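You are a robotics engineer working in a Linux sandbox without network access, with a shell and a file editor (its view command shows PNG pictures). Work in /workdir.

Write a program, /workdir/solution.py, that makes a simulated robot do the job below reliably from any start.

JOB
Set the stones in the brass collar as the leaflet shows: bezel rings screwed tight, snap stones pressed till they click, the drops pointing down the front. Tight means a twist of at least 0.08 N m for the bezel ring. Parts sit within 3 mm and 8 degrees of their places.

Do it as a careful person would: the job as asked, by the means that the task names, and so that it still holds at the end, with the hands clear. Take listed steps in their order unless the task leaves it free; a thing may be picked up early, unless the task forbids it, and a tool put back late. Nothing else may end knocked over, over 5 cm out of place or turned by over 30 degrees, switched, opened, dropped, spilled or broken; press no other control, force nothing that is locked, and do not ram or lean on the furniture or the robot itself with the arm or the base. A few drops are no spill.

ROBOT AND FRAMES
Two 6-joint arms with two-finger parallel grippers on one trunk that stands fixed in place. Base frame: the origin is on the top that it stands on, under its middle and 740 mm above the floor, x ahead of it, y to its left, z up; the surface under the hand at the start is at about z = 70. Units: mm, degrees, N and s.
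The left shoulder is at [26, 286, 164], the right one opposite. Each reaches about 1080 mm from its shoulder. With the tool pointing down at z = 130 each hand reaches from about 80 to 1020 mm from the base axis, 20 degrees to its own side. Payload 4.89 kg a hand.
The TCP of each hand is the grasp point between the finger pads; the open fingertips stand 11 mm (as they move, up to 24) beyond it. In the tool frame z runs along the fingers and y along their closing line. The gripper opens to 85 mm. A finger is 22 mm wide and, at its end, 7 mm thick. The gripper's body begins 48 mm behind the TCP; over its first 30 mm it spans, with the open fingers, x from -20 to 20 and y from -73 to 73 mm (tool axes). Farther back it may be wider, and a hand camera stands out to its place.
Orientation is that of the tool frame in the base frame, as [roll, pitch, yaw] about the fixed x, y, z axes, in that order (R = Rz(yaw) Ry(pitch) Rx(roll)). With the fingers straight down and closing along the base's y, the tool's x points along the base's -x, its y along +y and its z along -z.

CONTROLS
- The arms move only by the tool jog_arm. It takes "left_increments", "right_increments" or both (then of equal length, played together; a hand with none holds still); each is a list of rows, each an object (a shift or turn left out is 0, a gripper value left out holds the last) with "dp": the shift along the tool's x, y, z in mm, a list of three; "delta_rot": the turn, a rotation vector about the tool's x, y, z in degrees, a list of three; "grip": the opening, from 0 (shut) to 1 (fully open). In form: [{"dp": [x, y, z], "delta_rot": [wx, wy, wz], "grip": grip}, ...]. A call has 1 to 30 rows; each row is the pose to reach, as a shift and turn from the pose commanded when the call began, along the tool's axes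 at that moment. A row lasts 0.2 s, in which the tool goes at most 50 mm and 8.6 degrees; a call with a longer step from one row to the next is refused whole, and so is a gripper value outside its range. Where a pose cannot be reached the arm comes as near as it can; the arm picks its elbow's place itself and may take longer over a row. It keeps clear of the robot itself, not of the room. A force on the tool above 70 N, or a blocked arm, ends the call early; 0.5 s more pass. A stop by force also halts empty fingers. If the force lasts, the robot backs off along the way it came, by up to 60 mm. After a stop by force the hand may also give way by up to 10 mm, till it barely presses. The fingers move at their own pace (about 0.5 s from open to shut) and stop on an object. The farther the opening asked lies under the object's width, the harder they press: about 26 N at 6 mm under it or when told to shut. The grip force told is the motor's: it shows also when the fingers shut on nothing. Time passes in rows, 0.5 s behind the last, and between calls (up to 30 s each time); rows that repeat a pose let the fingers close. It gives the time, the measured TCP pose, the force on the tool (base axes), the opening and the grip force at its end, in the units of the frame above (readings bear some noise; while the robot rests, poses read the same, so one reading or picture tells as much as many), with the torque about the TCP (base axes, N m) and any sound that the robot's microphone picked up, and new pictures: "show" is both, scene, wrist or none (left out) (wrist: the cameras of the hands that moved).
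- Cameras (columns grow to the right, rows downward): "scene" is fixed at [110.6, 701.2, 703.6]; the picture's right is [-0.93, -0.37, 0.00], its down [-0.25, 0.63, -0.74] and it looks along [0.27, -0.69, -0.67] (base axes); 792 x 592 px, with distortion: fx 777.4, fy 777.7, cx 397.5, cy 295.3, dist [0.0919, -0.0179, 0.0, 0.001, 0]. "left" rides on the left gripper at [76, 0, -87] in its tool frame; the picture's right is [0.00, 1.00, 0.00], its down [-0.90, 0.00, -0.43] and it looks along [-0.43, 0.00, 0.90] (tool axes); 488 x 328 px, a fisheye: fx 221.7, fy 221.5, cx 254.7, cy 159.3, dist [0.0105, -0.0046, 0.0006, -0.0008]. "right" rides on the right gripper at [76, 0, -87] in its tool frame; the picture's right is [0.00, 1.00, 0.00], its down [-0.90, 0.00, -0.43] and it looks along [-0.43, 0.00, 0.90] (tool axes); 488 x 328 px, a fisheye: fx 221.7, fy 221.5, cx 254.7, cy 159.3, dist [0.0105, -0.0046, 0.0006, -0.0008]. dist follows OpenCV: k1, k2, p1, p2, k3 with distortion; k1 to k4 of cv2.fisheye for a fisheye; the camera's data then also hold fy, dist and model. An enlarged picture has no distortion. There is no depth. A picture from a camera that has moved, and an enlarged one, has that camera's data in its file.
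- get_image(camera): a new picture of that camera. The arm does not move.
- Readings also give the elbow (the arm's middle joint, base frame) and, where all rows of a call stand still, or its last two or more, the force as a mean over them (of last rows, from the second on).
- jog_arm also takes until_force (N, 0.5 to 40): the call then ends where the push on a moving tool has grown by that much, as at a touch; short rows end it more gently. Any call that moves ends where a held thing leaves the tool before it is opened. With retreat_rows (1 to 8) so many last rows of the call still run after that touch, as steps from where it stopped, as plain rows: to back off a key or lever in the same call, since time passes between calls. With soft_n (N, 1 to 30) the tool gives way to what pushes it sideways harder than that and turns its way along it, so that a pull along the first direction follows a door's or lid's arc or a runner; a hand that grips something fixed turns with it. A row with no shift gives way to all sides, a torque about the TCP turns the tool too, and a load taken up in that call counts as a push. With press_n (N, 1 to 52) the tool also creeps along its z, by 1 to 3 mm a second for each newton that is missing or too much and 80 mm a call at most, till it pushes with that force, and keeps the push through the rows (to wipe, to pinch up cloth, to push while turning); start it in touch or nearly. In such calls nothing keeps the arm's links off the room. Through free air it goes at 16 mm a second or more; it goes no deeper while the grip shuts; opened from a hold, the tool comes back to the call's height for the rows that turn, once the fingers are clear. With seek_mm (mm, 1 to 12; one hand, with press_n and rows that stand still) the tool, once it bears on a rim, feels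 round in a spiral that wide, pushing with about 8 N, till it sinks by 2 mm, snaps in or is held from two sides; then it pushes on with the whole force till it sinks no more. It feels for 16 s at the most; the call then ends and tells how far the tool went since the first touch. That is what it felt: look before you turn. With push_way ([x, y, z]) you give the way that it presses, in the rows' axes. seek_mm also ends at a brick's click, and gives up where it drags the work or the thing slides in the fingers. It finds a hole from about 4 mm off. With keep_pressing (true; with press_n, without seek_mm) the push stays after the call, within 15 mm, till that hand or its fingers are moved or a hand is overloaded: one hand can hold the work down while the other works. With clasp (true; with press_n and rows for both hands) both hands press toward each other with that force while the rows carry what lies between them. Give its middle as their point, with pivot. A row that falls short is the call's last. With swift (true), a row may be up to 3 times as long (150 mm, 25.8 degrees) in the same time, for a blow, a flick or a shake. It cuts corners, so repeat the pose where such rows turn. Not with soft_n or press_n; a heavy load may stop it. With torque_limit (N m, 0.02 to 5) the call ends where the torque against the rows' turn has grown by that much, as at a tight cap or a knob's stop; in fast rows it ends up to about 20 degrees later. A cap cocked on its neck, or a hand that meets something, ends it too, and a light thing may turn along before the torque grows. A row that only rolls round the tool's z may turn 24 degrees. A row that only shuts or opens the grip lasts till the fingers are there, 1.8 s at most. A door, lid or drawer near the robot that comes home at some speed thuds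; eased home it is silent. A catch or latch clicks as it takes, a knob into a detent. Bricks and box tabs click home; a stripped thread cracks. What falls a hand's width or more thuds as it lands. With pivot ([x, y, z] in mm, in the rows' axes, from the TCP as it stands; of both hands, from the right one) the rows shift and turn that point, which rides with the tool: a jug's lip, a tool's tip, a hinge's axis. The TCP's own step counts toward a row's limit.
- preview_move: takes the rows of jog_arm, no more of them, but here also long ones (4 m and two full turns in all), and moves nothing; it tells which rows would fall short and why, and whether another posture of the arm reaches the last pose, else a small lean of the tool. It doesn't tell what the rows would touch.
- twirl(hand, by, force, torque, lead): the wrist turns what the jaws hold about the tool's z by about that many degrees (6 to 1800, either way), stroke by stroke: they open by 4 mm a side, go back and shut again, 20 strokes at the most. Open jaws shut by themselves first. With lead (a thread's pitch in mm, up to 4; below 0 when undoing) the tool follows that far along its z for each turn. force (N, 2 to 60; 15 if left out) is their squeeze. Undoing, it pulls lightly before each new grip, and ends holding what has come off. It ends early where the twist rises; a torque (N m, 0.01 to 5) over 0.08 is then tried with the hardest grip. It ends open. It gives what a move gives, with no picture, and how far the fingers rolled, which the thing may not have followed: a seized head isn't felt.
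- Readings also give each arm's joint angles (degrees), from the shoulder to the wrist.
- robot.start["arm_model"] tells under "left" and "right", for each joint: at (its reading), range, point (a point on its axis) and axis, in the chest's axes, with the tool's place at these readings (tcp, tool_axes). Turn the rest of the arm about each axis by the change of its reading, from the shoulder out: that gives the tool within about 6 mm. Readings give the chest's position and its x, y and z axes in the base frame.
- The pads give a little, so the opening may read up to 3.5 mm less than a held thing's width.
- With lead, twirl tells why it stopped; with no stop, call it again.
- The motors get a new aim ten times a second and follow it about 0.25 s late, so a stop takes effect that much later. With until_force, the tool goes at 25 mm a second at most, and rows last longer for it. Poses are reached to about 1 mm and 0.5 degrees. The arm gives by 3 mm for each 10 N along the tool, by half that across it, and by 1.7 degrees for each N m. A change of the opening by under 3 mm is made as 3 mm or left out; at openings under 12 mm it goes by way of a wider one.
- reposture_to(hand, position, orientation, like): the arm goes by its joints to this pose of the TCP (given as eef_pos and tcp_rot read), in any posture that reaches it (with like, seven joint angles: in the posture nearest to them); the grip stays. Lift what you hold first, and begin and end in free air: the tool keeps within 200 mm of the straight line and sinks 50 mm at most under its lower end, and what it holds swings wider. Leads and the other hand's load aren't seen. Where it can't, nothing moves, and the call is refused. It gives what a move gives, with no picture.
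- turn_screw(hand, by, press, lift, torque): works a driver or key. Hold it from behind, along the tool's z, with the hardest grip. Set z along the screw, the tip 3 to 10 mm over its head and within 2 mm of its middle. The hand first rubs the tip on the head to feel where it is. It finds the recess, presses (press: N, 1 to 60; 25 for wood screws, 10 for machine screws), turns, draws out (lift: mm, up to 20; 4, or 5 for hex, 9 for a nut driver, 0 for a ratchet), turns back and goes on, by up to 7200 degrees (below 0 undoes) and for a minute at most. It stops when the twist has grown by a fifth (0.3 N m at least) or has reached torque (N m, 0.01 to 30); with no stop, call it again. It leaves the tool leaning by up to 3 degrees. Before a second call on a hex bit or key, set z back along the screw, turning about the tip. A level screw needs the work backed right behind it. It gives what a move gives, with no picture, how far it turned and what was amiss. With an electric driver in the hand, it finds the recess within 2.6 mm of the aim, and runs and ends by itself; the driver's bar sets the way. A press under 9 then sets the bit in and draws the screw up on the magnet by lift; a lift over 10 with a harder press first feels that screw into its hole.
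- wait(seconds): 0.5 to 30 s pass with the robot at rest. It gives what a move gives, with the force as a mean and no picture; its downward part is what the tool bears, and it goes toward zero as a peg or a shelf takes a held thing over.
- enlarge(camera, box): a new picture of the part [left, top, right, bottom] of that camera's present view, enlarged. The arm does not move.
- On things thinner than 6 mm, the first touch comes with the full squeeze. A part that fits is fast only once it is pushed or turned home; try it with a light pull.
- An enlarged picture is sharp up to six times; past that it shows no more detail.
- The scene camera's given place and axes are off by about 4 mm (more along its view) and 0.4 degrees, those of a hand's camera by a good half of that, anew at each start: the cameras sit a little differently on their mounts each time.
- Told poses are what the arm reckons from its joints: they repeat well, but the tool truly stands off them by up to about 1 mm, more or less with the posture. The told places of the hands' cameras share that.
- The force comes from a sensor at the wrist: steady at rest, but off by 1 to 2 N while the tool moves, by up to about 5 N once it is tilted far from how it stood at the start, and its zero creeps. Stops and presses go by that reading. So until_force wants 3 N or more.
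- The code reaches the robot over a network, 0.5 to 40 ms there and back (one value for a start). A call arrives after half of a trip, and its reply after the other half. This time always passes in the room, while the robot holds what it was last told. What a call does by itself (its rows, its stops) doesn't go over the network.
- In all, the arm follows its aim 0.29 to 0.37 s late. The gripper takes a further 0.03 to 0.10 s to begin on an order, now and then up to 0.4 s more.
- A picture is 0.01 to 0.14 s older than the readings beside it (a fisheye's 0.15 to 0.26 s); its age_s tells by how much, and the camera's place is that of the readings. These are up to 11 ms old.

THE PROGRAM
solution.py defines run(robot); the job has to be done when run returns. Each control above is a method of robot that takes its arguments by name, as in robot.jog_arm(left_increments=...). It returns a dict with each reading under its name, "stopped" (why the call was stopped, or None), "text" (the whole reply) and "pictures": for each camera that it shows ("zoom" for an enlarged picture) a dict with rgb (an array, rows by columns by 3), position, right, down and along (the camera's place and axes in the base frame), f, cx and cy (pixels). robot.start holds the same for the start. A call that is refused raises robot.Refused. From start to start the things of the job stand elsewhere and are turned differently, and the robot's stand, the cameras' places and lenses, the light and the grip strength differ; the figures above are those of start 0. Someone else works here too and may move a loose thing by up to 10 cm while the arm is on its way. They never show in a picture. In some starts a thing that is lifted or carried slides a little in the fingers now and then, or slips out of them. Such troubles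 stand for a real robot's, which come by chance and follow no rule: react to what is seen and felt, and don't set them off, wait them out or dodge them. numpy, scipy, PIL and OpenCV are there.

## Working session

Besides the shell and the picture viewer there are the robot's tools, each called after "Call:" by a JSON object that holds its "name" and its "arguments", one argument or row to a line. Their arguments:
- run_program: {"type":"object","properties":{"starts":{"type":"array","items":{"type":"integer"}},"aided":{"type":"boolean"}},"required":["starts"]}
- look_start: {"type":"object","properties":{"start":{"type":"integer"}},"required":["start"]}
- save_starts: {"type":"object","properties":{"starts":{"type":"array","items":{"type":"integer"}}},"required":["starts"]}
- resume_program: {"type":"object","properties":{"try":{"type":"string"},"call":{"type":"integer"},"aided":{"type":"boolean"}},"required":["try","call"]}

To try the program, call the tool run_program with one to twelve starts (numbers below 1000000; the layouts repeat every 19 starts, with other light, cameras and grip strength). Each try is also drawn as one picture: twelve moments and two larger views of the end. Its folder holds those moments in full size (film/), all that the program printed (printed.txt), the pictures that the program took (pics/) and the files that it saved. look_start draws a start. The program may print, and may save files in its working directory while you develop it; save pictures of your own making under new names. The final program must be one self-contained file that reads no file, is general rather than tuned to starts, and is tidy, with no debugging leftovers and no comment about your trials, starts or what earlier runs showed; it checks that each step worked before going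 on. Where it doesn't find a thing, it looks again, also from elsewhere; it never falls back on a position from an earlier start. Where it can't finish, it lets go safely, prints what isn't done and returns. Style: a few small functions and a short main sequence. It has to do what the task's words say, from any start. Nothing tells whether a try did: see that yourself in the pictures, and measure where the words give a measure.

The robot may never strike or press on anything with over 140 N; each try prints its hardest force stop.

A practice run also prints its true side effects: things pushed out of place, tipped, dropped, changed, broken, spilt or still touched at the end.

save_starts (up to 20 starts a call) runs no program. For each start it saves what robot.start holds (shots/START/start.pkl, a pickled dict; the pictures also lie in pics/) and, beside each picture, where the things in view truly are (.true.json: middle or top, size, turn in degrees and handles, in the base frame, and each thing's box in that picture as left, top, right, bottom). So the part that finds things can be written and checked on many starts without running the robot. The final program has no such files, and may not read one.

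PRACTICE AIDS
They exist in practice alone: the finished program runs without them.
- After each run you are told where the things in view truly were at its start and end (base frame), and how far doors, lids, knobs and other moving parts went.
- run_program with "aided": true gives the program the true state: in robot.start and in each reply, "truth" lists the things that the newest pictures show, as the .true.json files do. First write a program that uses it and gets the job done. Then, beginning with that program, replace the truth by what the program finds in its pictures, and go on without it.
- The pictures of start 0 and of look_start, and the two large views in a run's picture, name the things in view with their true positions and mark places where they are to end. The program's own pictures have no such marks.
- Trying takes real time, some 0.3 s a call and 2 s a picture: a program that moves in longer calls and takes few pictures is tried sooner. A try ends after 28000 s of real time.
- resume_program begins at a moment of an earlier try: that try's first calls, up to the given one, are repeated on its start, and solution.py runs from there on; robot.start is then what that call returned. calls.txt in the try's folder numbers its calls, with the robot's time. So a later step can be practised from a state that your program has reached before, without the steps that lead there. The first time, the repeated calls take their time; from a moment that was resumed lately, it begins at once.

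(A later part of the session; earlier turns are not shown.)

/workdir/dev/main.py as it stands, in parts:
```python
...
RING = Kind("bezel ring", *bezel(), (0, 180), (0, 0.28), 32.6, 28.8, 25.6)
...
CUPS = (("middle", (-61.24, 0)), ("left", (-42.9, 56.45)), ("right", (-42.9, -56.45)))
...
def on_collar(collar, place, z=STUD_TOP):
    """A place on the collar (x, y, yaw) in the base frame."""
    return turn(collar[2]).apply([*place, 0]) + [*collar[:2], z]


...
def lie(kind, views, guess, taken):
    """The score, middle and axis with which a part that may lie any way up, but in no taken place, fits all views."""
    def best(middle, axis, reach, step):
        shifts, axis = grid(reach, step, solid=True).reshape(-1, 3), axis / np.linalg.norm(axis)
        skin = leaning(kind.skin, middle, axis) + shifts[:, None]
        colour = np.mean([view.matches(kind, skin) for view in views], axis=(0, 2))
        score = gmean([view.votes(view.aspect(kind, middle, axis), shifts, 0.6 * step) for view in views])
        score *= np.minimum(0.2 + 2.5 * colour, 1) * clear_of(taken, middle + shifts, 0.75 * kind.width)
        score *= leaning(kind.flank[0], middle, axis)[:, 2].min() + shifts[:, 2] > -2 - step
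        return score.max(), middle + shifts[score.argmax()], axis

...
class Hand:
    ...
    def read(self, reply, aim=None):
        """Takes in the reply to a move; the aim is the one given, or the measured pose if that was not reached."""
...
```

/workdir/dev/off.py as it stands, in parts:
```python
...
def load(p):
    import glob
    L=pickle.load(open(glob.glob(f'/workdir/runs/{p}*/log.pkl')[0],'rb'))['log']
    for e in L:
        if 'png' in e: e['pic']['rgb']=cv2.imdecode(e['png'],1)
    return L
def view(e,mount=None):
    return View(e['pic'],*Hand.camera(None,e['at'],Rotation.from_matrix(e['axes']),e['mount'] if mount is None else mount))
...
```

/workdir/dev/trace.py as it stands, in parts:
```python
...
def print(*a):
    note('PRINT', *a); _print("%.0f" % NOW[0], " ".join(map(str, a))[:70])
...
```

View /workdir/pics/a.png

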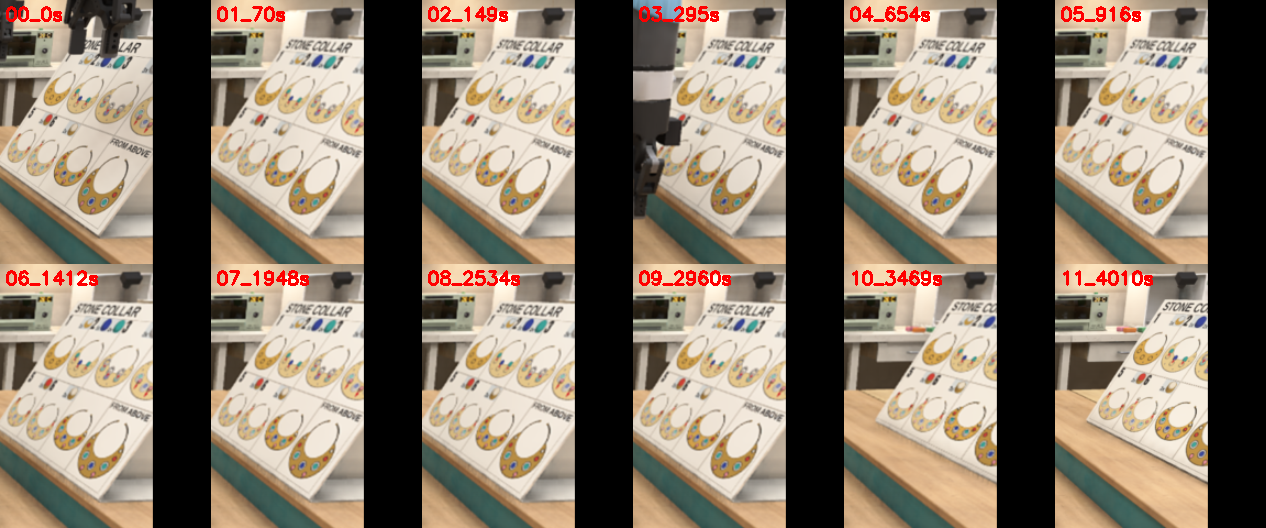

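```bash
cd /workdir && awk '$1>2950 && $1<3480' runs/033_start177/trace.txt | cut -c1-330
```

```text
2959.8 lie ('bezel ring', [428, 429, 430, 431], 'votes 0.38', array([276.5,  76.5,  44.5]), array([-0.93,  0.17, -0.32]), 'tilt 109')
2959.8    TRUTH [281.  80.   4.] [('bezel ring', [276.0, 92.0, 39.0], 36)]
2976.2    peaks #432 bezel ring [([250.0, 54.0], 1.39, 1.0), ([272.0, 114.0], 0.84, 0.92), ([282.0, 94.0], 0.86, 0.83)]
2976.2    changes #432 #28 [[500.0, 99.0], [279.0, 111.0], [493.0, -89.0], [257.0, 66.0]]
2989.6 lie ('bezel ring', [433, 434, 435, 436], 'votes 0.38', array([277. ,  78.5,  43.5]), array([-0.92,  0.19, -0.33]), 'tilt 110')
2989.6    TRUTH [282.  94.   4.] [('turquoise stone', [269.0, 108.0, 32.0], 0), ('bezel ring', [276.0, 92.0, 39.0], 36), ('bezel ring', [270.0, 108.0, 31.0], 0)]
3014.6 lie ('bezel ring', [437, 438, 439, 440], 'votes 0.42', array([274.5,  53.5,  17. ]), array([-0.99, -0.01, -0.17]), 'tilt 100')
3014.6    TRUTH [257.  66.   4.] [('lapis stone', [249.0, 52.0, 32.0], 0), ('bezel ring', [249.0, 52.0, 31.0], 0)]
3037.7    peaks #441 bezel ring []
3037.7    changes #441 #13 [[500.0, -378.0], [489.0, -196.0]]
3047.5    peaks #442 bezel ring []
3051.6    peaks #443 bezel ring [([246.0, 48.0], 1.01, 1.0), ([268.0, 106.0], 0.81, 0.92)]
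3055.1    peaks #444 bezel ring [([254.0, 48.0], 1.11, 1.0), ([276.0, 106.0], 0.84, 0.96)]
3065.5    peaks #445 bezel ring [([594.0, -84.0], 0.51, 1.0)]
3080.2 lie ('bezel ring', [446, 447, 448, 449], 'votes 0.03', array([ 610., -106.,   33.]), array([ 0.87, -0.27,  0.4 ]), 'tilt 66')
3080.2    TRUTH [594. -84.   4.] []
3099.5    peaks #450 bezel ring [([254.0, 62.0], 1.24, 0.88), ([256.0, -176.0], 0.56, 1.0)]
3113.1 lie ('bezel ring', [451, 452, 453, 454], 'votes 0.35', array([ 262.5, -172.5,   23. ]), array([-0.25,  0.97, -0.08]), 'tilt 94')
3113.1    TRUTH [ 256. -176.    4.] [('red snap stone', [257.0, -175.0, 10.0], 0)]
3132.0    peaks #455 bezel ring []
3132.0 PRINT right bezel ring: none is to be seen within reach
3135.3    r grip<let_go<put_aside<fill_seats [ 380.6 -400.5  329.6] yaw 0.0 gap 40.8 F [1.1, -0.6, 0.0]  off 0.9
3138.7 locate (True, 'right', array([309.52,  49.  ,  -2.84]), 456)
3138.7    part #457 seated bezel ring [265.84  -3.92  25.6 ] d [1.96 1.34] votes 0.44 col 0.04  NONE
3143.9    peaks #458 bezel ring [([256.0, -176.0], 0.51, 1.0)]
3143.9    changes #458 #13 [[500.0, -379.0], [500.0, -192.0], [500.0, -163.0]]
3156.2 lie ('bezel ring', [459, 460, 461, 462], 'votes 0.36', array([ 262.5, -172. ,   20.5]), array([-0.3 ,  0.95, -0.11]), 'tilt 96')
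3156.2    TRUTH [ 256. -176.    4.] [('red snap stone', [257.0, -175.0, 10.0], 0)]
3182.4    peaks #463 bezel ring [([250.0, 54.0], 1.37, 1.0), ([272.0, 114.0], 0.87, 0.92), ([282.0, 94.0], 0.87, 0.83)]
3182.4    changes #463 #28 [[500.0, -89.0], [500.0, 99.0], [280.0, 112.0], [260.0, 64.0]]
3195.9 lie ('bezel ring', [464, 465, 466, 467], 'votes 0.44', array([273.5,  51. ,  21.5]), array([-0.99,  0.01, -0.11]), 'tilt 96')
3195.9    TRUTH [260.  64.   4.] [('lapis stone', [249.0, 52.0, 32.0], 0), ('bezel ring', [249.0, 52.0, 31.0], 0)]
3222.3 lie ('bezel ring', [468, 469, 470, 471], 'votes 0.36', array([277. ,  79.5,  43.5]), array([-0.95,  0.15, -0.27]), 'tilt 106')
3222.3    TRUTH [282.  94.   4.] [('turquoise stone', [269.0, 108.0, 32.0], 0), ('bezel ring', [276.0, 92.0, 39.0], 36), ('bezel ring', [270.0, 108.0, 31.0], 0)]
3240.9    peaks #472 bezel ring [([272.0, 100.0], 0.9, 1.0), ([278.0, 288.0], 0.64, 0.88)]
3240.9    changes #472 #27 [[321.0, 382.0], [229.0, 313.0], [250.0, 359.0], [357.0, 311.0], [380.0, 363.0], [333.0, 259.0], [500.0, 379.0], [281.0, 80.0], [500.0, 190.0]]
3253.7 lie ('bezel ring', [473, 474, 475, 476], 'votes 0.40', array([292. ,  58. ,  21.5]), array([-0.96,  0.23, -0.18]), 'tilt 100')
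3253.7    TRUTH [281.  80.   4.] [('bezel ring', [276.0, 92.0, 39.0], 36)]
3278.6 lie ('bezel ring', [477, 478, 479, 480], 'votes 0.39', array([329.5, 241.5,  14. ]), array([-0.41, -0.91, -0.01]), 'tilt 91')
3278.6    TRUTH [333. 259.   4.] []
3301.5 lie ('bezel ring', [481, 482, 483], 'votes 0.42', array([274.5, 287.5,  12. ]), array([-0.22, -0.52, -0.82]), 'tilt 145')
3301.5    TRUTH [278. 288.   4.] [('amethyst stone', [279.0, 288.0, 12.0], 0)]
3323.6 lie ('bezel ring', [484, 485, 486, 487], 'votes 0.35', array([376. , 329.5,  14.5]), array([-0.81,  0.36, -0.47]), 'tilt 118')
3323.6    TRUTH [357. 311.   4.] []
3348.1 lie ('bezel ring', [488, 489, 490], 'votes 0.36', array([212. , 316.5,  14.5]), array([ 0.85, -0.41, -0.32]), 'tilt 108')
3348.1    TRUTH [229. 313.   4.] []
3370.6 lie ('bezel ring', [491, 492, 493, 494], 'votes 0.42', array([399.5, 345. ,  20. ]), array([-0.85,  0.43, -0.3 ]), 'tilt 108')
3370.6    TRUTH [380. 363.   4.] []
3393.5 lie ('bezel ring', [495, 496, 497], 'votes 0.35', array([243., 386.,  15.]), array([ 0.85, -0.39, -0.34]), 'tilt 110')
3393.5    TRUTH [250. 359.   4.] []
3415.7 lie ('bezel ring', [498, 499, 500, 501], 'votes 0.27', array([306. , 403. ,  14.5]), array([-0.32, -0.79, -0.53]), 'tilt 122')
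3415.7    TRUTH [321. 382.   4.] []
3441.4    peaks #502 bezel ring []
3445.6    peaks #503 bezel ring []
3449.0    peaks #504 bezel ring [([252.0, 62.0], 1.28, 1.0)]
3460.6    peaks #505 bezel ring [([246.0, 48.0], 1.04, 1.0), ([268.0, 106.0], 0.85, 0.92)]
3464.1    peaks #506 bezel ring [([254.0, 48.0], 1.14, 1.0), ([276.0, 106.0], 0.86, 0.96)]
3468.4    peaks #507 bezel ring []
3468.4 PRINT right bezel ring: none is to be seen within reach
3471.4    l grip<let_go<put_aside<fill_seats [379.7 400.1 331.2] yaw 0.0 gap 40.0 F [-0.5, -1.4, 0.4]  off 1.2
3474.4 locate (True, 'left', array([310.34,  48.56,  -2.83]), 508)
3474.4    part #509 seated bezel ring [266.07  -4.43  25.6 ] d [1.36 1.28] votes 0.47 col 0.46  NONE
3479.1    peaks #510 bezel ring [([272.0, 100.0], 0.87, 1.0)]
3479.1    changes #510 #27 [[321.0, 382.0], [250.0, 359.0], [229.0, 313.0], [380.0, 364.0], [357.0, 311.0], [333.0, 259.0], [500.0, 379.0], [281.0, 80.0], [500.0, 190.0]]
```

```bash
cd /workdir && cat runs/033_start171/printed.txt | head -20 | cut -c1-200; n=$(grep -n "does not go into" runs/033_start171/trace.txt | head -1 | cut -d: -f1); sed -n "$((n-45)),$((n+50))p" runs/033_start171/trace.txt | cut -c1-240
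```

```text
132 middle lapis stone: DROPPED at [258.86 -20.03  75.46] tilt 0
195 middle lapis stone: the fingers did not close on it
266 middle lapis stone: it lay badly and has been set down anew
596 left bezel ring: DROPPED at [301.95  59.93  73.  ] tilt 0
706 left bezel ring: it does not go into its seat
799 left turquoise stone: it lay badly and has been set down anew
1061 left turquoise stone: none is to be seen within reach
1307 left turquoise stone: none is to be seen within reach
1574 left turquoise stone: none is to be seen within reach
1810 left turquoise stone: none is to be seen within reach
2075 left turquoise stone: none is to be seen within reach
2318 left turquoise stone: none is to be seen within reach
2583 left turquoise stone: none is to be seen within reach
2806 left turquoise stone: none is to be seen within reach
3058 left turquoise stone: none is to be seen within reach
3281 left turquoise stone: none is to be seen within reach
3532 left turquoise stone: none is to be seen within reach
3761 left turquoise stone: none is to be seen within reach
3764 Stopped: giving up on the left turquoise stone
3768 Not done: left turquoise stone
 617.9 choose_grip ('left', (np.int64(0), np.int64(0)))
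 635.5    l grip<measure<w<fetch [363.6 215.5 115.2] yaw 0.0 gap 40.0 F [-0.7, 0.4, -0.3]  off 0.7
 640.1    part #94 measure bezel ring [305.    72.61   0.  ] d [ 4.   11.11] votes 0.45 col 0.58  NONE
 640.1    part #94 measure bezel ring [304.24  70.91   4.  ] d [3.24 9.41] votes 0.55 col 0.62  NONE
 640.1    part #94 measure bezel ring [300.28  63.84  22.  ] d [-0.72  2.34] votes 0.70 col 1.00  
 640.1    part #95 measure bezel ring [300.72  62.76  22.  ] d [ 0.44 -1.08] votes 0.85 col 0.79  
 640.1    part #94 measure bezel ring [299.78  63.03  24.  ] d [-1.22  1.53] votes 0.69 col 1.00  
 640.1    part #95 measure bezel ring [299.88  62.65  24.  ] d [ 0.1  -0.38] votes 0.89 col 0.83  
 640.1    part #94 measure bezel ring [299.47  62.62  25.4 ] d [-1.53  1.12] votes 0.68 col 1.00  
 640.1    part #95 measure bezel ring [299.23  62.6   25.4 ] d [-0.24 -0.02] votes 0.89 col 0.96  
 640.1    part #94 measure bezel ring [298.97  61.5   28.  ] d [-2.03  0.  ] votes 0.75 col 1.00  
 640.1    part #95 measure bezel ring [297.95  62.62  28.  ] d [-1.02  1.12] votes 0.84 col 1.00  
 640.1 measure [299.23  62.6   25.4 ]
 643.2    l grip<close_on<pick_up<w [301.   61.   76.1] yaw 0.0 gap 40.0 F [-0.4, 0.6, -0.2]  off 0.5
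 647.9    l grip<close_on<pick_up<w [299.3  62.6  54.4] yaw 0.0 gap 32.8 F [0.0, 0.1, -0.1]  off 0.2
 649.2 pick_up [ 0.12 -0.   29.  ]
 650.6 locate (True, 'left', array([311.81, -49.64,  -0.54]), 96)
 650.6    part #97 seated turquoise stone [269.27   7.66  24.  ] d [-0.18  0.45] votes 0.88 col 1.00  
 650.6    part #98 check_hold bezel ring [304.19   7.52  46.9 ] d [0.85 0.47] votes 0.55 col 0.92  
 650.6 check_hold (array([-0.73,  0.47, 29.  ]), np.int64(0))
 658.0    l move<touch<touch<lower_onto [269.1   6.7  60.1] yaw -0.4 gap 32.4 F [-0.6, 1.2, -0.6] stopped in row 4 (left hand): TOUCH 
 658.0    DEPTH bezel ring 31.1 xy [0.44 0.06]
 660.6 locate (True, 'left', array([311.64, -49.51,  -0.52]), 99)
 660.6    part #100 seated turquoise stone [269.14   7.04  24.  ] d [-0.12 -0.29] votes 0.87 col 1.00  
 660.6    part #101 check_hold bezel ring [305.15   7.6   47.49] d [0.47 0.09] votes 0.55 col 0.83  
 660.6 check_hold (array([-1.2 ,  0.56, 29.  ]), np.int64(0))
 671.2    l move<touch<touch<lower_onto [269.    6.7  60.2] yaw -0.8 gap 32.4 F [0.2, 1.2, 0.2] stopped in row 4 (left hand): TOUCH 
 671.2    DEPTH bezel ring 31.19 xy [-0.31 -0.22]
 673.7 locate (True, 'left', array([311.88, -49.6 ,  -0.49]), 102)
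 673.7    part #103 seated turquoise stone [269.45   6.74  24.  ] d [-0.01 -0.47] votes 0.86 col 1.00  
 673.7    part #104 check_hold bezel ring [305.32   8.03  47.  ] d [-0.33 -0.03] votes 0.57 col 0.88  
 673.7 check_hold (array([-0.87,  0.53, 29.  ]), np.int64(0))
 685.6    l move<touch<touch<lower_onto [267.3   6.2  59.8] yaw -0.4 gap 32.4 F [0.7, 0.5, 0.5] stopped in row 3 (left hand): TOUCH 
 685.6    DEPTH bezel ring 30.8 xy [-0.04 -0.4 ]
 688.1 locate (True, 'left', array([311.74, -49.68,  -0.51]), 105)
 688.1    part #106 seated turquoise stone [269.4    6.56  24.  ] d [ 0.06 -0.59] votes 0.86 col 1.00  
 688.1    part #107 check_hold bezel ring [305.36   8.04  47.4 ] d [0.05 0.02] votes 0.58 col 0.88  
 688.1 check_hold (array([-0.91,  0.55, 29.  ]), np.int64(0))
 696.1    l move<touch<touch<lower_onto [268.2   8.6  57.4] yaw -0.3 gap 32.4 F [0.4, -0.2, 0.5] stopped in row 6 (left hand): TOUCH 
 696.1    DEPTH bezel ring 28.4 xy [-0.34  0.7 ]
 698.6 locate (True, 'left', array([311.84, -49.97,  -0.78]), 108)
 698.6    part #109 seated turquoise stone [269.85   6.5   24.  ] d [ 0.14 -0.56] votes 0.87 col 1.00  
 698.6    part #110 check_hold bezel ring [305.55   7.4   47.1 ] d [ 0.18 -0.03] votes 0.57 col 0.83  
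 698.6 check_hold (array([-1.09,  0.52, 29.  ]), np.int64(0))
 704.6    l move<lower_onto<lower_onto<set_part [268.8   4.9  64.2] yaw -0.9 gap 32.4 F [0.0, 0.2, -0.1] stopped in row 5 (left hand): TOUCH 
 705.7 PRINT left bezel ring: it does not go into its seat
 713.0    l move<touch<touch<put_aside [357.1 -50.4  61.1] yaw 89.8 gap 32.4 F [0.0, 0.7, 0.2] stopped in row 18 (left hand): TOUCH 
 714.5    l grip<let_go<put_aside<fill_seats [357.1 -50.4  61.1] yaw 89.8 gap 39.6 F [-0.2, 0.6, -0.2]  off 0.0
 718.9 locate (True, 'left', array([311.75, -50.3 ,  -0.75]), 111)
 718.9    part #112 seated turquoise stone [269.78   6.38  24.  ] d [ 0.19 -0.33] votes 0.97 col 0.96  
 731.1 lie ('turquoise stone', [113, 114, 115, 116], 'votes 1.12', array([270.28,   6.38,  31.5 ]), array([0.23, 0.1 , 0.97]), 'tilt 15')
 731.1    TRUTH [269.78   6.38  24.  ] [('turquoise stone', [270.0, 6.0, 32.0], 0)]
 747.2    peaks #117 turquoise stone [([272.0, 6.0], 1.19, 1.0), ([270.0, -112.0], 1.27, 1.0)]
 747.2    changes #117 #28 [[271.0, -113.0], [272.0, 7.0]]
 759.5 lie ('turquoise stone', [118, 119, 120, 121], 'votes 1.10', array([270.5,   6.5,  31.5]), array([0.3 , 0.08, 0.95]), 'tilt 18')
 759.5    TRUTH [272.   6.   4.] [('turquoise stone', [270.0, 6.0, 32.0], 0)]
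 773.7    l grip<close_on<stand_up<fetch [331.9 156.6 115.7] yaw 0.0 gap 31.6 F [0.3, 1.1, -0.8]  off 0.9
 787.7    l grip<close_on<stand_up<fetch [270.8   6.4  52.3] yaw -164.6 gap 22.4 F [-0.6, 2.2, 4.0]  off 1.6
 796.0    l move<touch<touch<put_aside [356.2 -51.3  69.6] yaw -90.3 gap 22.4 F [-0.2, 1.0, 0.7] stopped in row 8 (left hand): TOUCH 
 797.5    l grip<let_go<put_aside<stand_up [356.2 -51.3  69.5] yaw -90.3 gap 29.2 F [-0.1, 1.2, 0.3]  off 0.1
 798.6 PRINT left turquoise stone: it lay badly and has been set down anew
 799.9    l grip<let_go<put_aside<fill_seats [356.2 -51.2  75.7] yaw -90.3 gap 29.6 F [-0.3, 0.4, 0.0]  off 0.3
 803.2 locate (True, 'left', array([311.78, -50.66,  -0.59]), 122)
 803.2    part #123 seated turquoise stone [270.24   5.42  24.  ] d [ 0.77 -0.81] votes 0.88 col 0.00  NONE
 807.6    peaks #124 turquoise stone [([270.0, -114.0], 1.19, 1.0), ([370.0, -58.0], 1.03, 1.0)]
 807.6    changes #124 #28 [[270.0, -114.0], [371.0, -58.0]]
 829.2 lie ('turquoise stone', [125, 126, 127, 128], 'votes 1.04', array([356. , -51.5,  48.5]), array([-0.07,  0.06,  1.  ]), 'tilt 5')
 829.2    TRUTH [370. -58.   4.] [('turquoise stone', [356.0, -52.0, 49.0], 0), ('bezel ring', [358.0, -48.0, 35.0], 0)]
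 829.2 choose_grip ('right', (np.int64(0), np.int64(0)))
 845.2    r grip<measure<w<fetch [ 430.6 -208.3  114.9] yaw 0.0 gap 32.4 F [-0.2, -0.7, 0.0]  off 0.7
 849.8    part #129 measure turquoise stone [372.38 -64.64   0.  ] d [ 16.38 -13.14] votes 0.66 col 0.96  
 849.8    part #130 measure turquoise stone [380.12 -56.58   0.  ] d [7.74 8.06] votes 0.33 col 0.92  NONE
 849.8    part #129 measure turquoise stone [370.99 -63.15   4.  ] d [ 14.99 -11.65] votes 0.67 col 1.00  
 849.8    part #130 measure turquoise stone [379.59 -56.63   4.  ] d [8.6  6.52] votes 0.36 col 0.88  
 849.8    part #129 measure turquoise stone [364.87 -56.72  22.  ] d [ 8.87 -5.22] votes 0.60 col 0.96  
 849.8    part #130 measure turquoise stone [365.05 -50.6   22.  ] d [0.18 6.12] votes 0.49 col 0.83  
 849.8    part #129 measure turquoise stone [364.14 -56.    24.  ] d [ 8.14 -4.5 ] votes 0.60 col 0.96  
 849.8    part #130 measure turquoise stone [370.22 -52.52  24.  ] d [6.08 3.48] votes 0.50 col 1.00  
 849.8    part #129 measure turquoise stone [363.79 -55.46  25.4 ] d [ 7.79 -3.96] votes 0.62 col 0.96  
 849.8    part #130 measure turquoise stone [363.13 -48.92  25.4 ] d [-0.66  6.54] votes 0.52 col 0.88  
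 849.8    part #129 measure turquoise stone [362.75 -54.56  28.  ] d [ 6.75 -3.06] votes 0.65 col 0.96  
 849.8    part #130 measure turquoise stone [361.67 -49.06  28.  ] d [-1.08  5.5 ] votes 0.56 col 0.88  
 849.8 measure None
 854.2    peaks #131 turquoise stone [([272.0, -98.0], 1.06, 1.0)]
 854.2    changes #131 #13 [[271.0, -96.0]]
 863.5    peaks #132 turquoise stone []
 863.5    changes #132 #27 []
 873.6    peaks #133 turquoise stone [([362.0, -42.0], 1.13, 1.0), ([266.0, -104.0], 1.1, 1.0)]
 885.9 lie ('turquoise stone', [134, 135, 136, 137], 'votes 1.04', array([356., -52.,  49.]), array([-0.05, -0.05,  1.  ]), 'tilt 4')
 885.9    TRUTH [362. -42.   4.] [('turquoise stone', [356.0, -52.0, 49.0], 0), ('bezel ring', [358.0, -48.0, 35.0], 0)]
 885.9 choose_grip ('right', (np.int64(0), np.int64(0)))
 901.0    r grip<measure<w<fetch [ 422.7 -192.5  115.4] yaw 0.0 gap 32.4 F [0.0, -0.2, -0.1]  off 0.9
 905.6    part #138 measure turquoise stone [372.47 -64.55   0.  ] d [ 16.47 -12.55] votes 0.66 col 0.96  
 905.6    part #139 measure turquoise stone [381.03 -56.47   0.  ] d [8.56 8.08] votes 0.31 col 0.92  NONE
 905.6    part #138 measure turquoise stone [371.03 -63.11   4.  ] d [ 15.03 -11.11] votes 0.65 col 1.00  
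 905.6    part #139 measure turquoise stone [379.63 -56.13   4.  ] d [8.6  6.98] votes 0.37 col 0.88  
```

```bash
cd /workdir && cat runs/033_start175/printed.txt | head -20 | cut -c1-200; grep -E "stand_up|lie |TRUTH|PRINT" runs/033_start175/trace.txt | cut -c1-220 | sed -n 1,75p
```

```text
259 right turquoise stone: DROPPED at [231.9   -0.71  83.12] tilt 70
325 right turquoise stone: it lay badly and has been set down anew
404 right turquoise stone: it lay badly and has been set down anew
532 middle bezel ring: DROPPED at [257.06  47.8   76.3 ] tilt 70
623 middle bezel ring: it lay badly and has been set down anew
697 middle bezel ring: it lay badly and has been set down anew
2838 left pink drop: DROPPED at [ 295.63 -257.12   83.36] tilt 0
2894 left pink drop: stopped in row 13 (right hand): the force on the tool 
2950 left pink drop: stopped in row 13 (right hand): the force on the tool 
3009 left pink drop: stopped in row 13 (right hand): the force on the tool 
3066 left pink drop: stopped in row 13 (right hand): the force on the tool 
3343 left pink drop: stopped in row 13 (right hand): the force on the tool 
3612 left pink drop: stopped in row 13 (right hand): the force on the tool 
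3796 left pink drop: it lay badly and has been set down anew
4002 Traceback (most recent call last):
  File "solution.py", line 943, in 
sim 4002 s, real 3108 s, 251 pictures
 258.9 PRINT right turquoise stone: DROPPED at [231.9   -0.71  83.12] tilt 70
 278.5 lie ('turquoise stone', [50, 51, 52, 53], 'votes 0.91', array([245. ,  16.5,  35.5]), array([-0.15, -0.99, -0.  ]), 'tilt 90')
 278.5    TRUTH [246.  18.   4.] [('turquoise stone', [245.0, 16.0, 35.0], 90)]
 300.2    r grip<close_on<stand_up<fetch [ 300.3 -281.2  330.1] yaw 0.0 gap 32.3 F [0.0, 0.2, 0.4]  off 1.2
 310.0    r grip<close_on<stand_up<fetch [240.4  22.   54.8] yaw 131.1 gap 15.5 F [-1.3, 0.6, 0.8]  off 0.6
 323.4    r grip<let_go<put_aside<stand_up [355.4 -49.4  50. ] yaw 90.2 gap 29.0 F [3.7, -1.1, 2.4]  off 0.0
 324.7 PRINT right turquoise stone: it lay badly and has been set down anew
 365.1 lie ('turquoise stone', [57, 58, 59, 60], 'votes 0.83', array([351.5, -72. ,  39. ]), array([-0.99, -0.09, -0.09]), 'tilt 95')
 365.1    TRUTH [360. -76.   4.] [('turquoise stone', [351.0, -72.0, 39.0], 96)]
 378.0    r grip<close_on<stand_up<fetch [ 420.9 -225.7  115.4] yaw 0.0 gap 32.3 F [-0.4, 0.2, 0.3]  off 1.0
 387.4    r grip<close_on<stand_up<fetch [352.4 -71.7  58.5] yaw 5.0 gap 22.8 F [0.0, 0.1, 0.9]  off 1.0
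 402.8    r grip<let_go<put_aside<stand_up [355.8 -50.3  49.6] yaw -90.0 gap 29.7 F [-1.9, 1.2, 1.9]  off 0.0
 404.1 PRINT right turquoise stone: it lay badly and has been set down anew
 443.7 lie ('turquoise stone', [64, 65, 66, 67], 'votes 0.88', array([357. , -39.5,  34.5]), array([-0.03,  0.04,  1.  ]), 'tilt 3')
 443.7    TRUTH [364. -42.   4.] [('turquoise stone', [356.0, -40.0, 36.0], 0)]
 531.7 PRINT middle bezel ring: DROPPED at [257.06  47.8   76.3 ] tilt 70
 554.0 lie ('bezel ring', [80, 81, 82, 83], 'votes 0.98', array([260. ,  37. ,  30.5]), array([ 0.08, -0.14, -0.99]), 'tilt 171')
 554.0    TRUTH [259.  53.   4.] [('bezel ring', [260.0, 38.0, 31.0], 173)]
 572.3    l grip<close_on<stand_up<fetch [318.7 203.  115. ] yaw 0.0 gap 39.9 F [-0.4, 0.0, -0.6]  off 0.3
 584.5    l grip<close_on<stand_up<fetch [239.2  43.3  55.8] yaw -19.8 gap 0.0 F [-6.7, 1.7, 18.0]  off 4.4
 587.8    l grip<close_on<stand_up<fetch [238.3  43.6  55.9] yaw -19.8 gap 41.9 F [0.6, 0.9, -0.4]  off 1.0
 589.1    l move<rise<close_on<stand_up [241.1  44.3  69.7] yaw -19.9 gap 41.9 F [0.5, 1.1, -1.1]  off 6.7
 592.4    l grip<close_on<stand_up<fetch [241.9  44.   75.7] yaw -19.9 gap 41.9 F [0.4, 1.2, -0.9]  off 0.9
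 597.3    l move<go<close_on<stand_up [257.5  32.8  54.2] yaw 49.9 gap 41.9 F [-0.1, 0.5, -0.9] stopped in row 8 (left hand): TOUCH 
 599.9    l grip<close_on<stand_up<fetch [257.4  33.3  75.7] yaw 49.9 gap 41.9 F [-0.4, 0.2, -1.3]  off 0.6
 607.0    l grip<close_on<stand_up<fetch [251.7  46.6  51.9] yaw -50.0 gap 32.3 F [0.0, 1.4, 1.2]  off 0.5
 621.6    l grip<let_go<put_aside<stand_up [354.9 -50.   59.9] yaw 90.1 gap 39.3 F [0.4, 1.4, 0.4]  off 0.1
 622.9 PRINT middle bezel ring: it lay badly and has been set down anew
 655.7 lie ('bezel ring', [87, 88, 89, 90], 'votes 0.63', array([360. , -70.5,  44.5]), array([ 0.03, -1.  , -0.  ]), 'tilt 90')
 655.7    TRUTH [378. -80.   4.] [('bezel ring', [360.0, -71.0, 45.0], 90)]
 673.4    r grip<close_on<stand_up<fetch [ 437.7 -230.2  115.1] yaw 0.0 gap 41.2 F [-0.8, -0.4, 0.3]  off 0.4
 683.8    r grip<close_on<stand_up<fetch [359.8 -70.5  64.3] yaw 91.7 gap 32.7 F [-0.2, -0.7, 0.3]  off 0.9
 695.8    r grip<let_go<put_aside<stand_up [357.8 -51.9  51.1] yaw 90.1 gap 39.6 F [3.4, -2.2, 1.8]  off 0.0
 697.1 PRINT middle bezel ring: it lay badly and has been set down anew
 738.0 lie ('bezel ring', [94, 95, 96, 97], 'votes 1.14', array([355.5, -60.5,  34.5]), array([0., 0., 1.]), 'tilt 0')
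 738.0    TRUTH [362. -64.   4.] [('bezel ring', [355.0, -60.0, 35.0], 0)]
 888.9 lie ('bezel ring', [107, 108, 109, 110], 'votes 0.91', array([280. , 196.5,  11. ]), array([0., 0., 1.]), 'tilt 0')
 888.9    TRUTH [278. 196.   4.] [('bezel ring', [280.0, 197.0, 11.0], 0)]
1031.9 lie ('bezel ring', [120, 121, 122, 123], 'votes 0.38', array([274.5,  33.5,  14. ]), array([-0.33,  0.94, -0.11]), 'tilt 96')
1031.9    TRUTH [267.  18.   4.] [('turquoise stone', [271.0, 9.0, 32.0], 0), ('bezel ring', [272.0, 9.0, 31.0], 0)]
1071.6 lie ('bezel ring', [124, 125, 126, 127], 'votes 0.32', array([280. , -14.5,  34.5]), array([-0.68,  0.41, -0.61]), 'tilt 128')
1071.6    TRUTH [280.  -1.   4.] [('turquoise stone', [271.0, 9.0, 32.0], 0), ('bezel ring', [272.0, 9.0, 31.0], 0)]
1108.3 lie ('bezel ring', [128, 129, 130, 131], 'votes 0.35', array([291.5, 217.5,  34. ]), array([0.74, 0.04, 0.67]), 'tilt 48')
1108.3    TRUTH [281. 200.   4.] []
1137.7 lie ('bezel ring', [132, 133, 134], 'votes 0.56', array([148. , 175.5,  14. ]), array([-0.99, -0.12, -0.05]), 'tilt 93')
1137.7    TRUTH [168. 200.   4.] []
1154.6    l grip<close_on<stand_up<fetch [108.2 200.4 114.1] yaw 0.0 gap 39.9 F [0.0, -0.6, -0.5]  off 1.0
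1164.8    l grip<close_on<stand_up<fetch [148.4 176.   33.4] yaw 6.7 gap 0.0 F [-0.3, -0.3, -0.6]  off 0.8
1166.3    l grip<close_on<stand_up<fetch [148.3 176.   33.4] yaw 6.7 gap 41.6 F [-0.2, 0.0, -0.5]  off 0.8
1169.0    l grip<close_on<stand_up<fetch [148.  176.2  74.9] yaw 6.7 gap 41.6 F [-0.4, -0.3, -1.0]  off 1.3
1177.7    l grip<close_on<stand_up<fetch [154.8 176.2  33.7] yaw 6.3 gap 0.0 F [-0.6, -0.1, -0.4]  off 0.5
1179.4    l grip<close_on<stand_up<fetch [154.8 176.2  33.7] yaw 6.3 gap 41.2 F [-0.6, -0.2, -0.4]  off 0.5
1182.1    l grip<close_on<stand_up<fetch [154.3 176.6  76.2] yaw 6.3 gap 41.2 F [-0.5, -0.5, -1.2]  off 0.7
1191.9    l grip<close_on<stand_up<fetch [141.5 174.7  33.7] yaw 6.7 gap 0.0 F [-0.4, -0.3, -0.6]  off 0.7
1193.6    l grip<close_on<stand_up<fetch [141.5 174.7  33.6] yaw 6.7 gap 41.2 F [-0.7, -0.2, -0.7]  off 0.7
1196.3    l grip<close_on<stand_up<fetch [141.3 175.   76.4] yaw 6.7 gap 41.2 F [-0.5, -0.3, -1.2]  off 0.9
1206.5    l grip<close_on<stand_up<fetch [147.9 175.6  33.4] yaw 26.7 gap 0.0 F [-0.6, -0.1, -1.0]  off 0.4
1208.0    l grip<close_on<stand_up<fetch [147.9 175.6  33.4] yaw 26.7 gap 41.9 F [-0.4, -0.5, -0.6]  off 0.4
1210.7    l grip<close_on<stand_up<fetch [147.7 175.8  76.5] yaw 26.7 gap 41.9 F [-0.6, -0.4, -1.2]  off 0.7
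1220.6    l grip<close_on<stand_up<fetch [154.6 179.1  33.2] yaw 26.7 gap 0.0 F [-0.3, -0.4, -0.6]  off 0.4
1222.2    l grip<close_on<stand_up<fetch [154.6 179.1  33.1] yaw 26.7 gap 41.6 F [-0.4, -0.4, -0.5]  off 0.4
1225.0    l grip<close_on<stand_up<fetch [154.1 179.7  76.5] yaw 26.7 gap 41.6 F [-0.2, -0.4, -1.1]  off 1.2
1235.0    l grip<close_on<stand_up<fetch [141.8 172.6  33.7] yaw 26.7 gap 0.0 F [-0.2, -0.6, -0.8]  off 1.0
1236.4    l grip<close_on<stand_up<fetch [141.8 172.6  33.7] yaw 26.7 gap 41.9 F [-0.4, -0.6, -0.7]  off 1.0
1240.2    l grip<close_on<stand_up<fetch [141.5 172.9  77. ] yaw 27.0 gap 41.9 F [-0.1, -0.6, -1.0]  off 0.0
1251.2    l grip<close_on<stand_up<fetch [147.6 176.2  32.9] yaw -13.3 gap 0.0 F [-0.2, -0.5, -0.6]  off 0.6
1252.9    l grip<close_on<stand_up<fetch [147.1 175.4  32.9] yaw -13.3 gap 41.6 F [-0.3, -0.6, -0.5]  off 1.0
1255.6    l grip<close_on<stand_up<fetch [147.1 175.4  75.5] yaw -13.3 gap 41.6 F [-0.5, -0.2, -1.0]  off 1.0
1265.4    l grip<close_on<stand_up<fetch [155.6 174.3  33. ] yaw -13.3 gap 0.0 F [-0.2, -0.5, -0.5]  off 0.8
1267.1    l grip<close_on<stand_up<fetch [155.7 174.4  33.1] yaw -13.3 gap 41.6 F [-0.4, -0.6, -0.8]  off 0.7
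1269.8    l grip<close_on<stand_up<fetch [155.3 174.3  75.6] yaw -13.3 gap 41.6 F [-0.5, -0.6, -1.2]  off 0.4
1279.8    l grip<close_on<stand_up<fetch [141.4 177.8  33.2] yaw -13.3 gap 0.0 F [-0.3, -0.6, -0.8]  off 0.4
1281.5    l grip<close_on<stand_up<fetch [141.4 177.8  33.3] yaw -13.3 gap 41.6 F [-0.4, -0.7, -0.7]  off 0.4
1284.2    l grip<close_on<stand_up<fetch [141.7 177.7  75.4] yaw -13.3 gap 41.6 F [-0.6, -0.6, -1.3]  off 0.7
1299.1    l grip<close_on<stand_up<fetch [148.2 175.5  34.1] yaw -173.3 gap 0.0 F [-0.5, -0.8, -0.6]  off 0.4
```

```bash
cd /workdir && cp dev/main.py dev/main_v6.py && cat dev/g2.py dev/e31.py dev/off.py dev/sum.py; awk 'length>120{print FILENAME": "FNR": "length}' dev/main.py
```

```text
from off import *
G=pickle.load(open('groups.pkl','rb')); U=pickle.load(open('uniq.pkl','rb'))
def views(g):
    out=[]
    for e in g['es']:
        e=dict(e); e['pic']=dict(e['pic'],rgb=cv2.imdecode(e['png'],1)); out.append(view(e))
    return out
def kindof(g): return [k for k in KINDS if k.name==g['kind']][0]
def truth(g,mid):
    T=[t for t in g['truths'] if t['name'].startswith(g['kind'].split()[0])]
    return min(((np.linalg.norm(t['centre']-mid),t['tilt']) for t in T),default=(99,-1))
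if __name__=='__main__':
  for j in U:
    g=G[j]
    if g['votes']<0.5: continue
    k=kindof(g); V=views(g); a=g['axis']/np.linalg.norm(g['axis'])
    skin=Rotation.align_vectors(a,UP)[0].apply(k.skin-7*UP)+g['mid']
    d,t=truth(g,g['mid'])
    print(j,g['run'],k.name[:4],'%.2f'%g['votes'],'col',np.array([v.matches(k,skin).mean() for v in V]),'tilt %.0f'%np.degrees(np.arccos(a[2])),'TRUE %d'%t if d<6 else 'x',g['mid'].round())
from off import *
for r,idx,tk in ((170,[155,156,157,158],(274,9,28)),(169,[167,168,169,170],(273,108,28)),(182,[201,202,203,204],(170,-43,28))):
    raw=pickle.load(open(f'/workdir/runs/031_start{r}/log.pkl','rb'))['log']
    V=[view(dict(raw[i],pic=dict(raw[i]['pic'],rgb=cv2.imdecode(raw[i]['png'],1)))) for i in idx]
    print(r,lie(TURQUOISE,V,np.r_[raw[idx[0]]['rough'][:2],24],[np.array(tk)]))
raw=pickle.load(open(f'/workdir/runs/029_start166/log.pkl','rb'))['log']
G=pickle.load(open('groups.pkl','rb'))
import g2
n=0
for j,g in enumerate(G):
    if g['run']==166 and g['t']>1640 and np.hypot(*(g['rough'][:2]-[265,15]))<30 and n<3:
        n+=1; print(j,g['rough'],g['truths'],lie(RING,g2.views(g),np.r_[g['rough'][:2],24],[np.array([248,-49,28]),np.array([268,8,28])]))
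print(226,lie(RING,g2.views(G[226]),np.r_[G[226]['rough'][:2],24],[np.array([248,-49,28]),np.array([268,8,28])]))
import pickle,sys; sys.path.insert(0,'/workdir/dev')
import numpy as np, cv2
from main import *
np.set_printoptions(precision=2,suppress=True,linewidth=200)
def load(p):
    import glob
    L=pickle.load(open(glob.glob(f'/workdir/runs/{p}*/log.pkl')[0],'rb'))['log']
    for e in L:
        if 'png' in e: e['pic']['rgb']=cv2.imdecode(e['png'],1)
    return L
def view(e,mount=None):
    return View(e['pic'],*Hand.camera(None,e['at'],Rotation.from_matrix(e['axes']),e['mount'] if mount is None else mount))
def draw(v,bodies,col=(0,255,0),im=None,n=40):
    im=v.rgb.astype(np.uint8) if im is None else im
    for b in bodies:
        for u,w in v.project(v.outline(b,n)[0]):
            cv2.circle(im,(int(round(u*16)),int(round(w*16))),12,col,-1,cv2.LINE_AA,4)
    return im
def sheet(ims,cols,path='/workdir/pics/a.png',scale=1):
    ims=[cv2.resize(i,None,fx=scale,fy=scale,interpolation=cv2.INTER_AREA) for i in ims]
    h=max(i.shape[0] for i in ims); w=max(i.shape[1] for i in ims)
    W=np.zeros((h*((len(ims)+cols-1)//cols),w*cols,3),np.uint8)
    for j,i in enumerate(ims): W[j//cols*h:j//cols*h+i.shape[0],j%cols*w:j%cols*w+i.shape[1]]=i
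    cv2.imwrite(path,W[...,::-1])
KINDS=[LAPIS,TURQUOISE,RING,DROP,RED,PEARL]
import sys,glob,re
import numpy as np
for f in sorted(glob.glob(f'/workdir/runs/{sys.argv[1]}_*/trace.txt')):
    t=open(f).read()
    d=[(m[0][:2],float(m[1])) for m in re.findall(r'DEPTH (\w+) \w* ?([\d.]+)',t)]
    print(f.split('/')[-2],'done',t.count('set_part DONE'),'depth',' '.join('%s%.1f'%x for x in d),'roll',re.findall(r'rolled: (-?\d+)',t))
dev/main.py: 34: 121
dev/main.py: 78: 123
dev/main.py: 125: 122
dev/main.py: 227: 126
dev/main.py: 242: 124
dev/main.py: 251: 122
dev/main.py: 409: 121
dev/main.py: 417: 124
dev/main.py: 680: 121
```

```bash
cd /workdir/dev && cat > e33.py <<'E'
from off import *
import glob,re,main,inspect as ins
from multiprocessing import Pool
src=ins.getsource(main.lie).replace('0.75 * kind.width','MASK').replace('taken):','taken, MASK):')
exec(src,main.__dict__)
def jobs():
    for d in sorted(glob.glob('/workdir/runs/03[123]_*')):
        try: raw=pickle.load(open(d+'/log.pkl','rb'))['log']
        except Exception: continue
        t=open(d+'/trace.txt').read()
        col=[float(x) for x in re.findall(r"locate \(True, '\w+', array\(\[([^\]]*)\]",t)[-1].split(',')]
        done=[(float(a),b) for a,b in re.findall(r'([\d.]+) set_part DONE (\w+) bezel',t)]
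        groups={}
        for e in raw:
            if e.get('kind')=='bezel ring': groups.setdefault(e['group'],[]).append(e)
        seen=[]
        for n,es in groups.items():
            taken=[on_collar(col,dict(CUPS)[b]) for a,b in done if a<es[0]['t']]
            r=es[0]['rough']
            if len(es)>1 and taken and min(np.hypot(*(r-p)[:2]) for p in taken)<45 and all(np.hypot(*(r-s)[:2])>5 or k!=len(taken) for s,k in seen):
                seen.append((r,len(taken))); yield d[-12:],n,es,taken
def work(j):
    d,n,es,taken=j
    V=[view(dict(e,pic=dict(e['pic'],rgb=cv2.imdecode(e['png'],1)))) for e in es]
    out=f"{d} {n} {es[0]['rough'][:2]} "
    for m in (24.5,14):
        s,mid,a=main.lie(RING,V,np.r_[es[0]['rough'][:2],24],taken,m)
        out+=f"| {s:.2f} {mid} {np.degrees(np.arccos(a[2])):.0f} "
    return out+str([(t['centre'],t['tilt']) for t in es[0]['truths'] if 'ring' in t['name']])
if __name__=='__main__':
    with Pool(2) as p:
        for o in p.imap(work,list(jobs())): print(o,flush=True)
E
OMP_NUM_THREADS=1 timeout 560 python3 e33.py
```

```text
031_start164 231 [259.   9.] | 0.53 [258.5  24.5  38.5] 20 | 1.01 [258.   22.   37.5] 32 [([251.0, 1.0, 31.0], 0), ([258.0, 23.0, 38.0], 32)]
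031_start168 219 [246.  40.] | 1.00 [248.5  40.5  29. ] 174 | 1.00 [248.5  40.5  29. ] 174 [([247.0, 40.0, 30.0], 175)]
032_start170 224 [270.  18.] | 0.45 [273.5  32.   14. ] 97 | 0.47 [270.5  30.5  14.5] 97 [([271.0, 8.0, 31.0], 0)]
033_start173 102 [265.  17.] | 0.50 [237.5  20.5  21. ] 143 | 0.50 [237.5  20.5  21. ] 143 [([270.0, 8.0, 31.0], 0)]
033_start173 106 [282.   1.] | 0.29 [279.  -15.   32.5] 128 | 0.40 [288.    0.   33.5] 116 [([270.0, 8.0, 31.0], 0)]
033_start173 110 [232.  20.] | 0.92 [230.5  20.5  31.5] 170 | 0.92 [230.5  20.5  31.5] 170 [([231.0, 20.0, 30.0], 174)]
033_start174 115 [277.  -3.] | 0.35 [280.  -14.5  31. ] 117 | 0.37 [281.5 -10.5  32.5] 117 [([270.0, 8.0, 31.0], 0)]
033_start174 119 [270.  19.] | 0.39 [274.5  33.5  16. ] 93 | 0.43 [270.5  31.   14.5] 99 [([270.0, 8.0, 31.0], 0)]
033_start175 120 [267.  18.] | 0.38 [273.5  33.   15. ] 97 | 0.42 [271.5  32.   14.5] 98 [([272.0, 9.0, 31.0], 0)]
033_start175 124 [280.  -1.] | 0.33 [293.5   3.   34. ] 124 | 0.41 [281.   17.   26.5] 66 [([272.0, 9.0, 31.0], 0)]
033_start176 94 [280.  69.] | 0.55 [277.  54.  28.] 112 | 0.72 [269.5  56.5  38.5] 141 [([269.0, 56.0, 39.0], 139)]
033_start176 121 [267.  80.] | 0.51 [273.5  55.   31. ] 131 | 0.73 [269.   55.5  38.5] 139 []
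033_start177 93 [282.  94.] | 0.36 [276.   78.   44.5] 109 | 1.10 [276.5  91.5  39. ] 37 [([276.0, 92.0, 39.0], 36), ([270.0, 108.0, 31.0], 0)]
033_start177 97 [260.  64.] | 0.45 [273.   50.5  22.5] 96 | 0.45 [273.   50.5  22.5] 96 [([249.0, 52.0, 31.0], 0)]
033_start177 102 [280.  80.] | 0.37 [276.5  76.   44.5] 109 | 1.14 [276.5  91.5  39. ] 37 [([276.0, 92.0, 39.0], 36)]
033_start177 130 [286.  84.] | 0.38 [277.   76.5  43.5] 108 | 1.09 [276.5  91.5  39. ] 37 [([276.0, 92.0, 39.0], 36)]
033_start177 150 [262.  58.] | 0.44 [273.   51.5  21.5] 94 | 0.41 [273.5  53.5  18.5] 94 [([249.0, 52.0, 31.0], 0)]
033_start177 235 [276.  86.] | 0.39 [275.5  75.5  46. ] 110 | 1.09 [276.5  91.5  39. ] 37 [([276.0, 92.0, 39.0], 36), ([270.0, 108.0, 31.0], 0)]
033_start177 247 [250.  67.] | 0.36 [274.   82.5  41.5] 130 | 0.40 [271.5  49.   31. ] 100 [([249.0, 52.0, 31.0], 0)]
033_start177 329 [240.  59.] | 0.33 [268.  82.  42.] 30 | 0.40 [260.5  44.5  24. ] 66 [([249.0, 52.0, 31.0], 0)]
```

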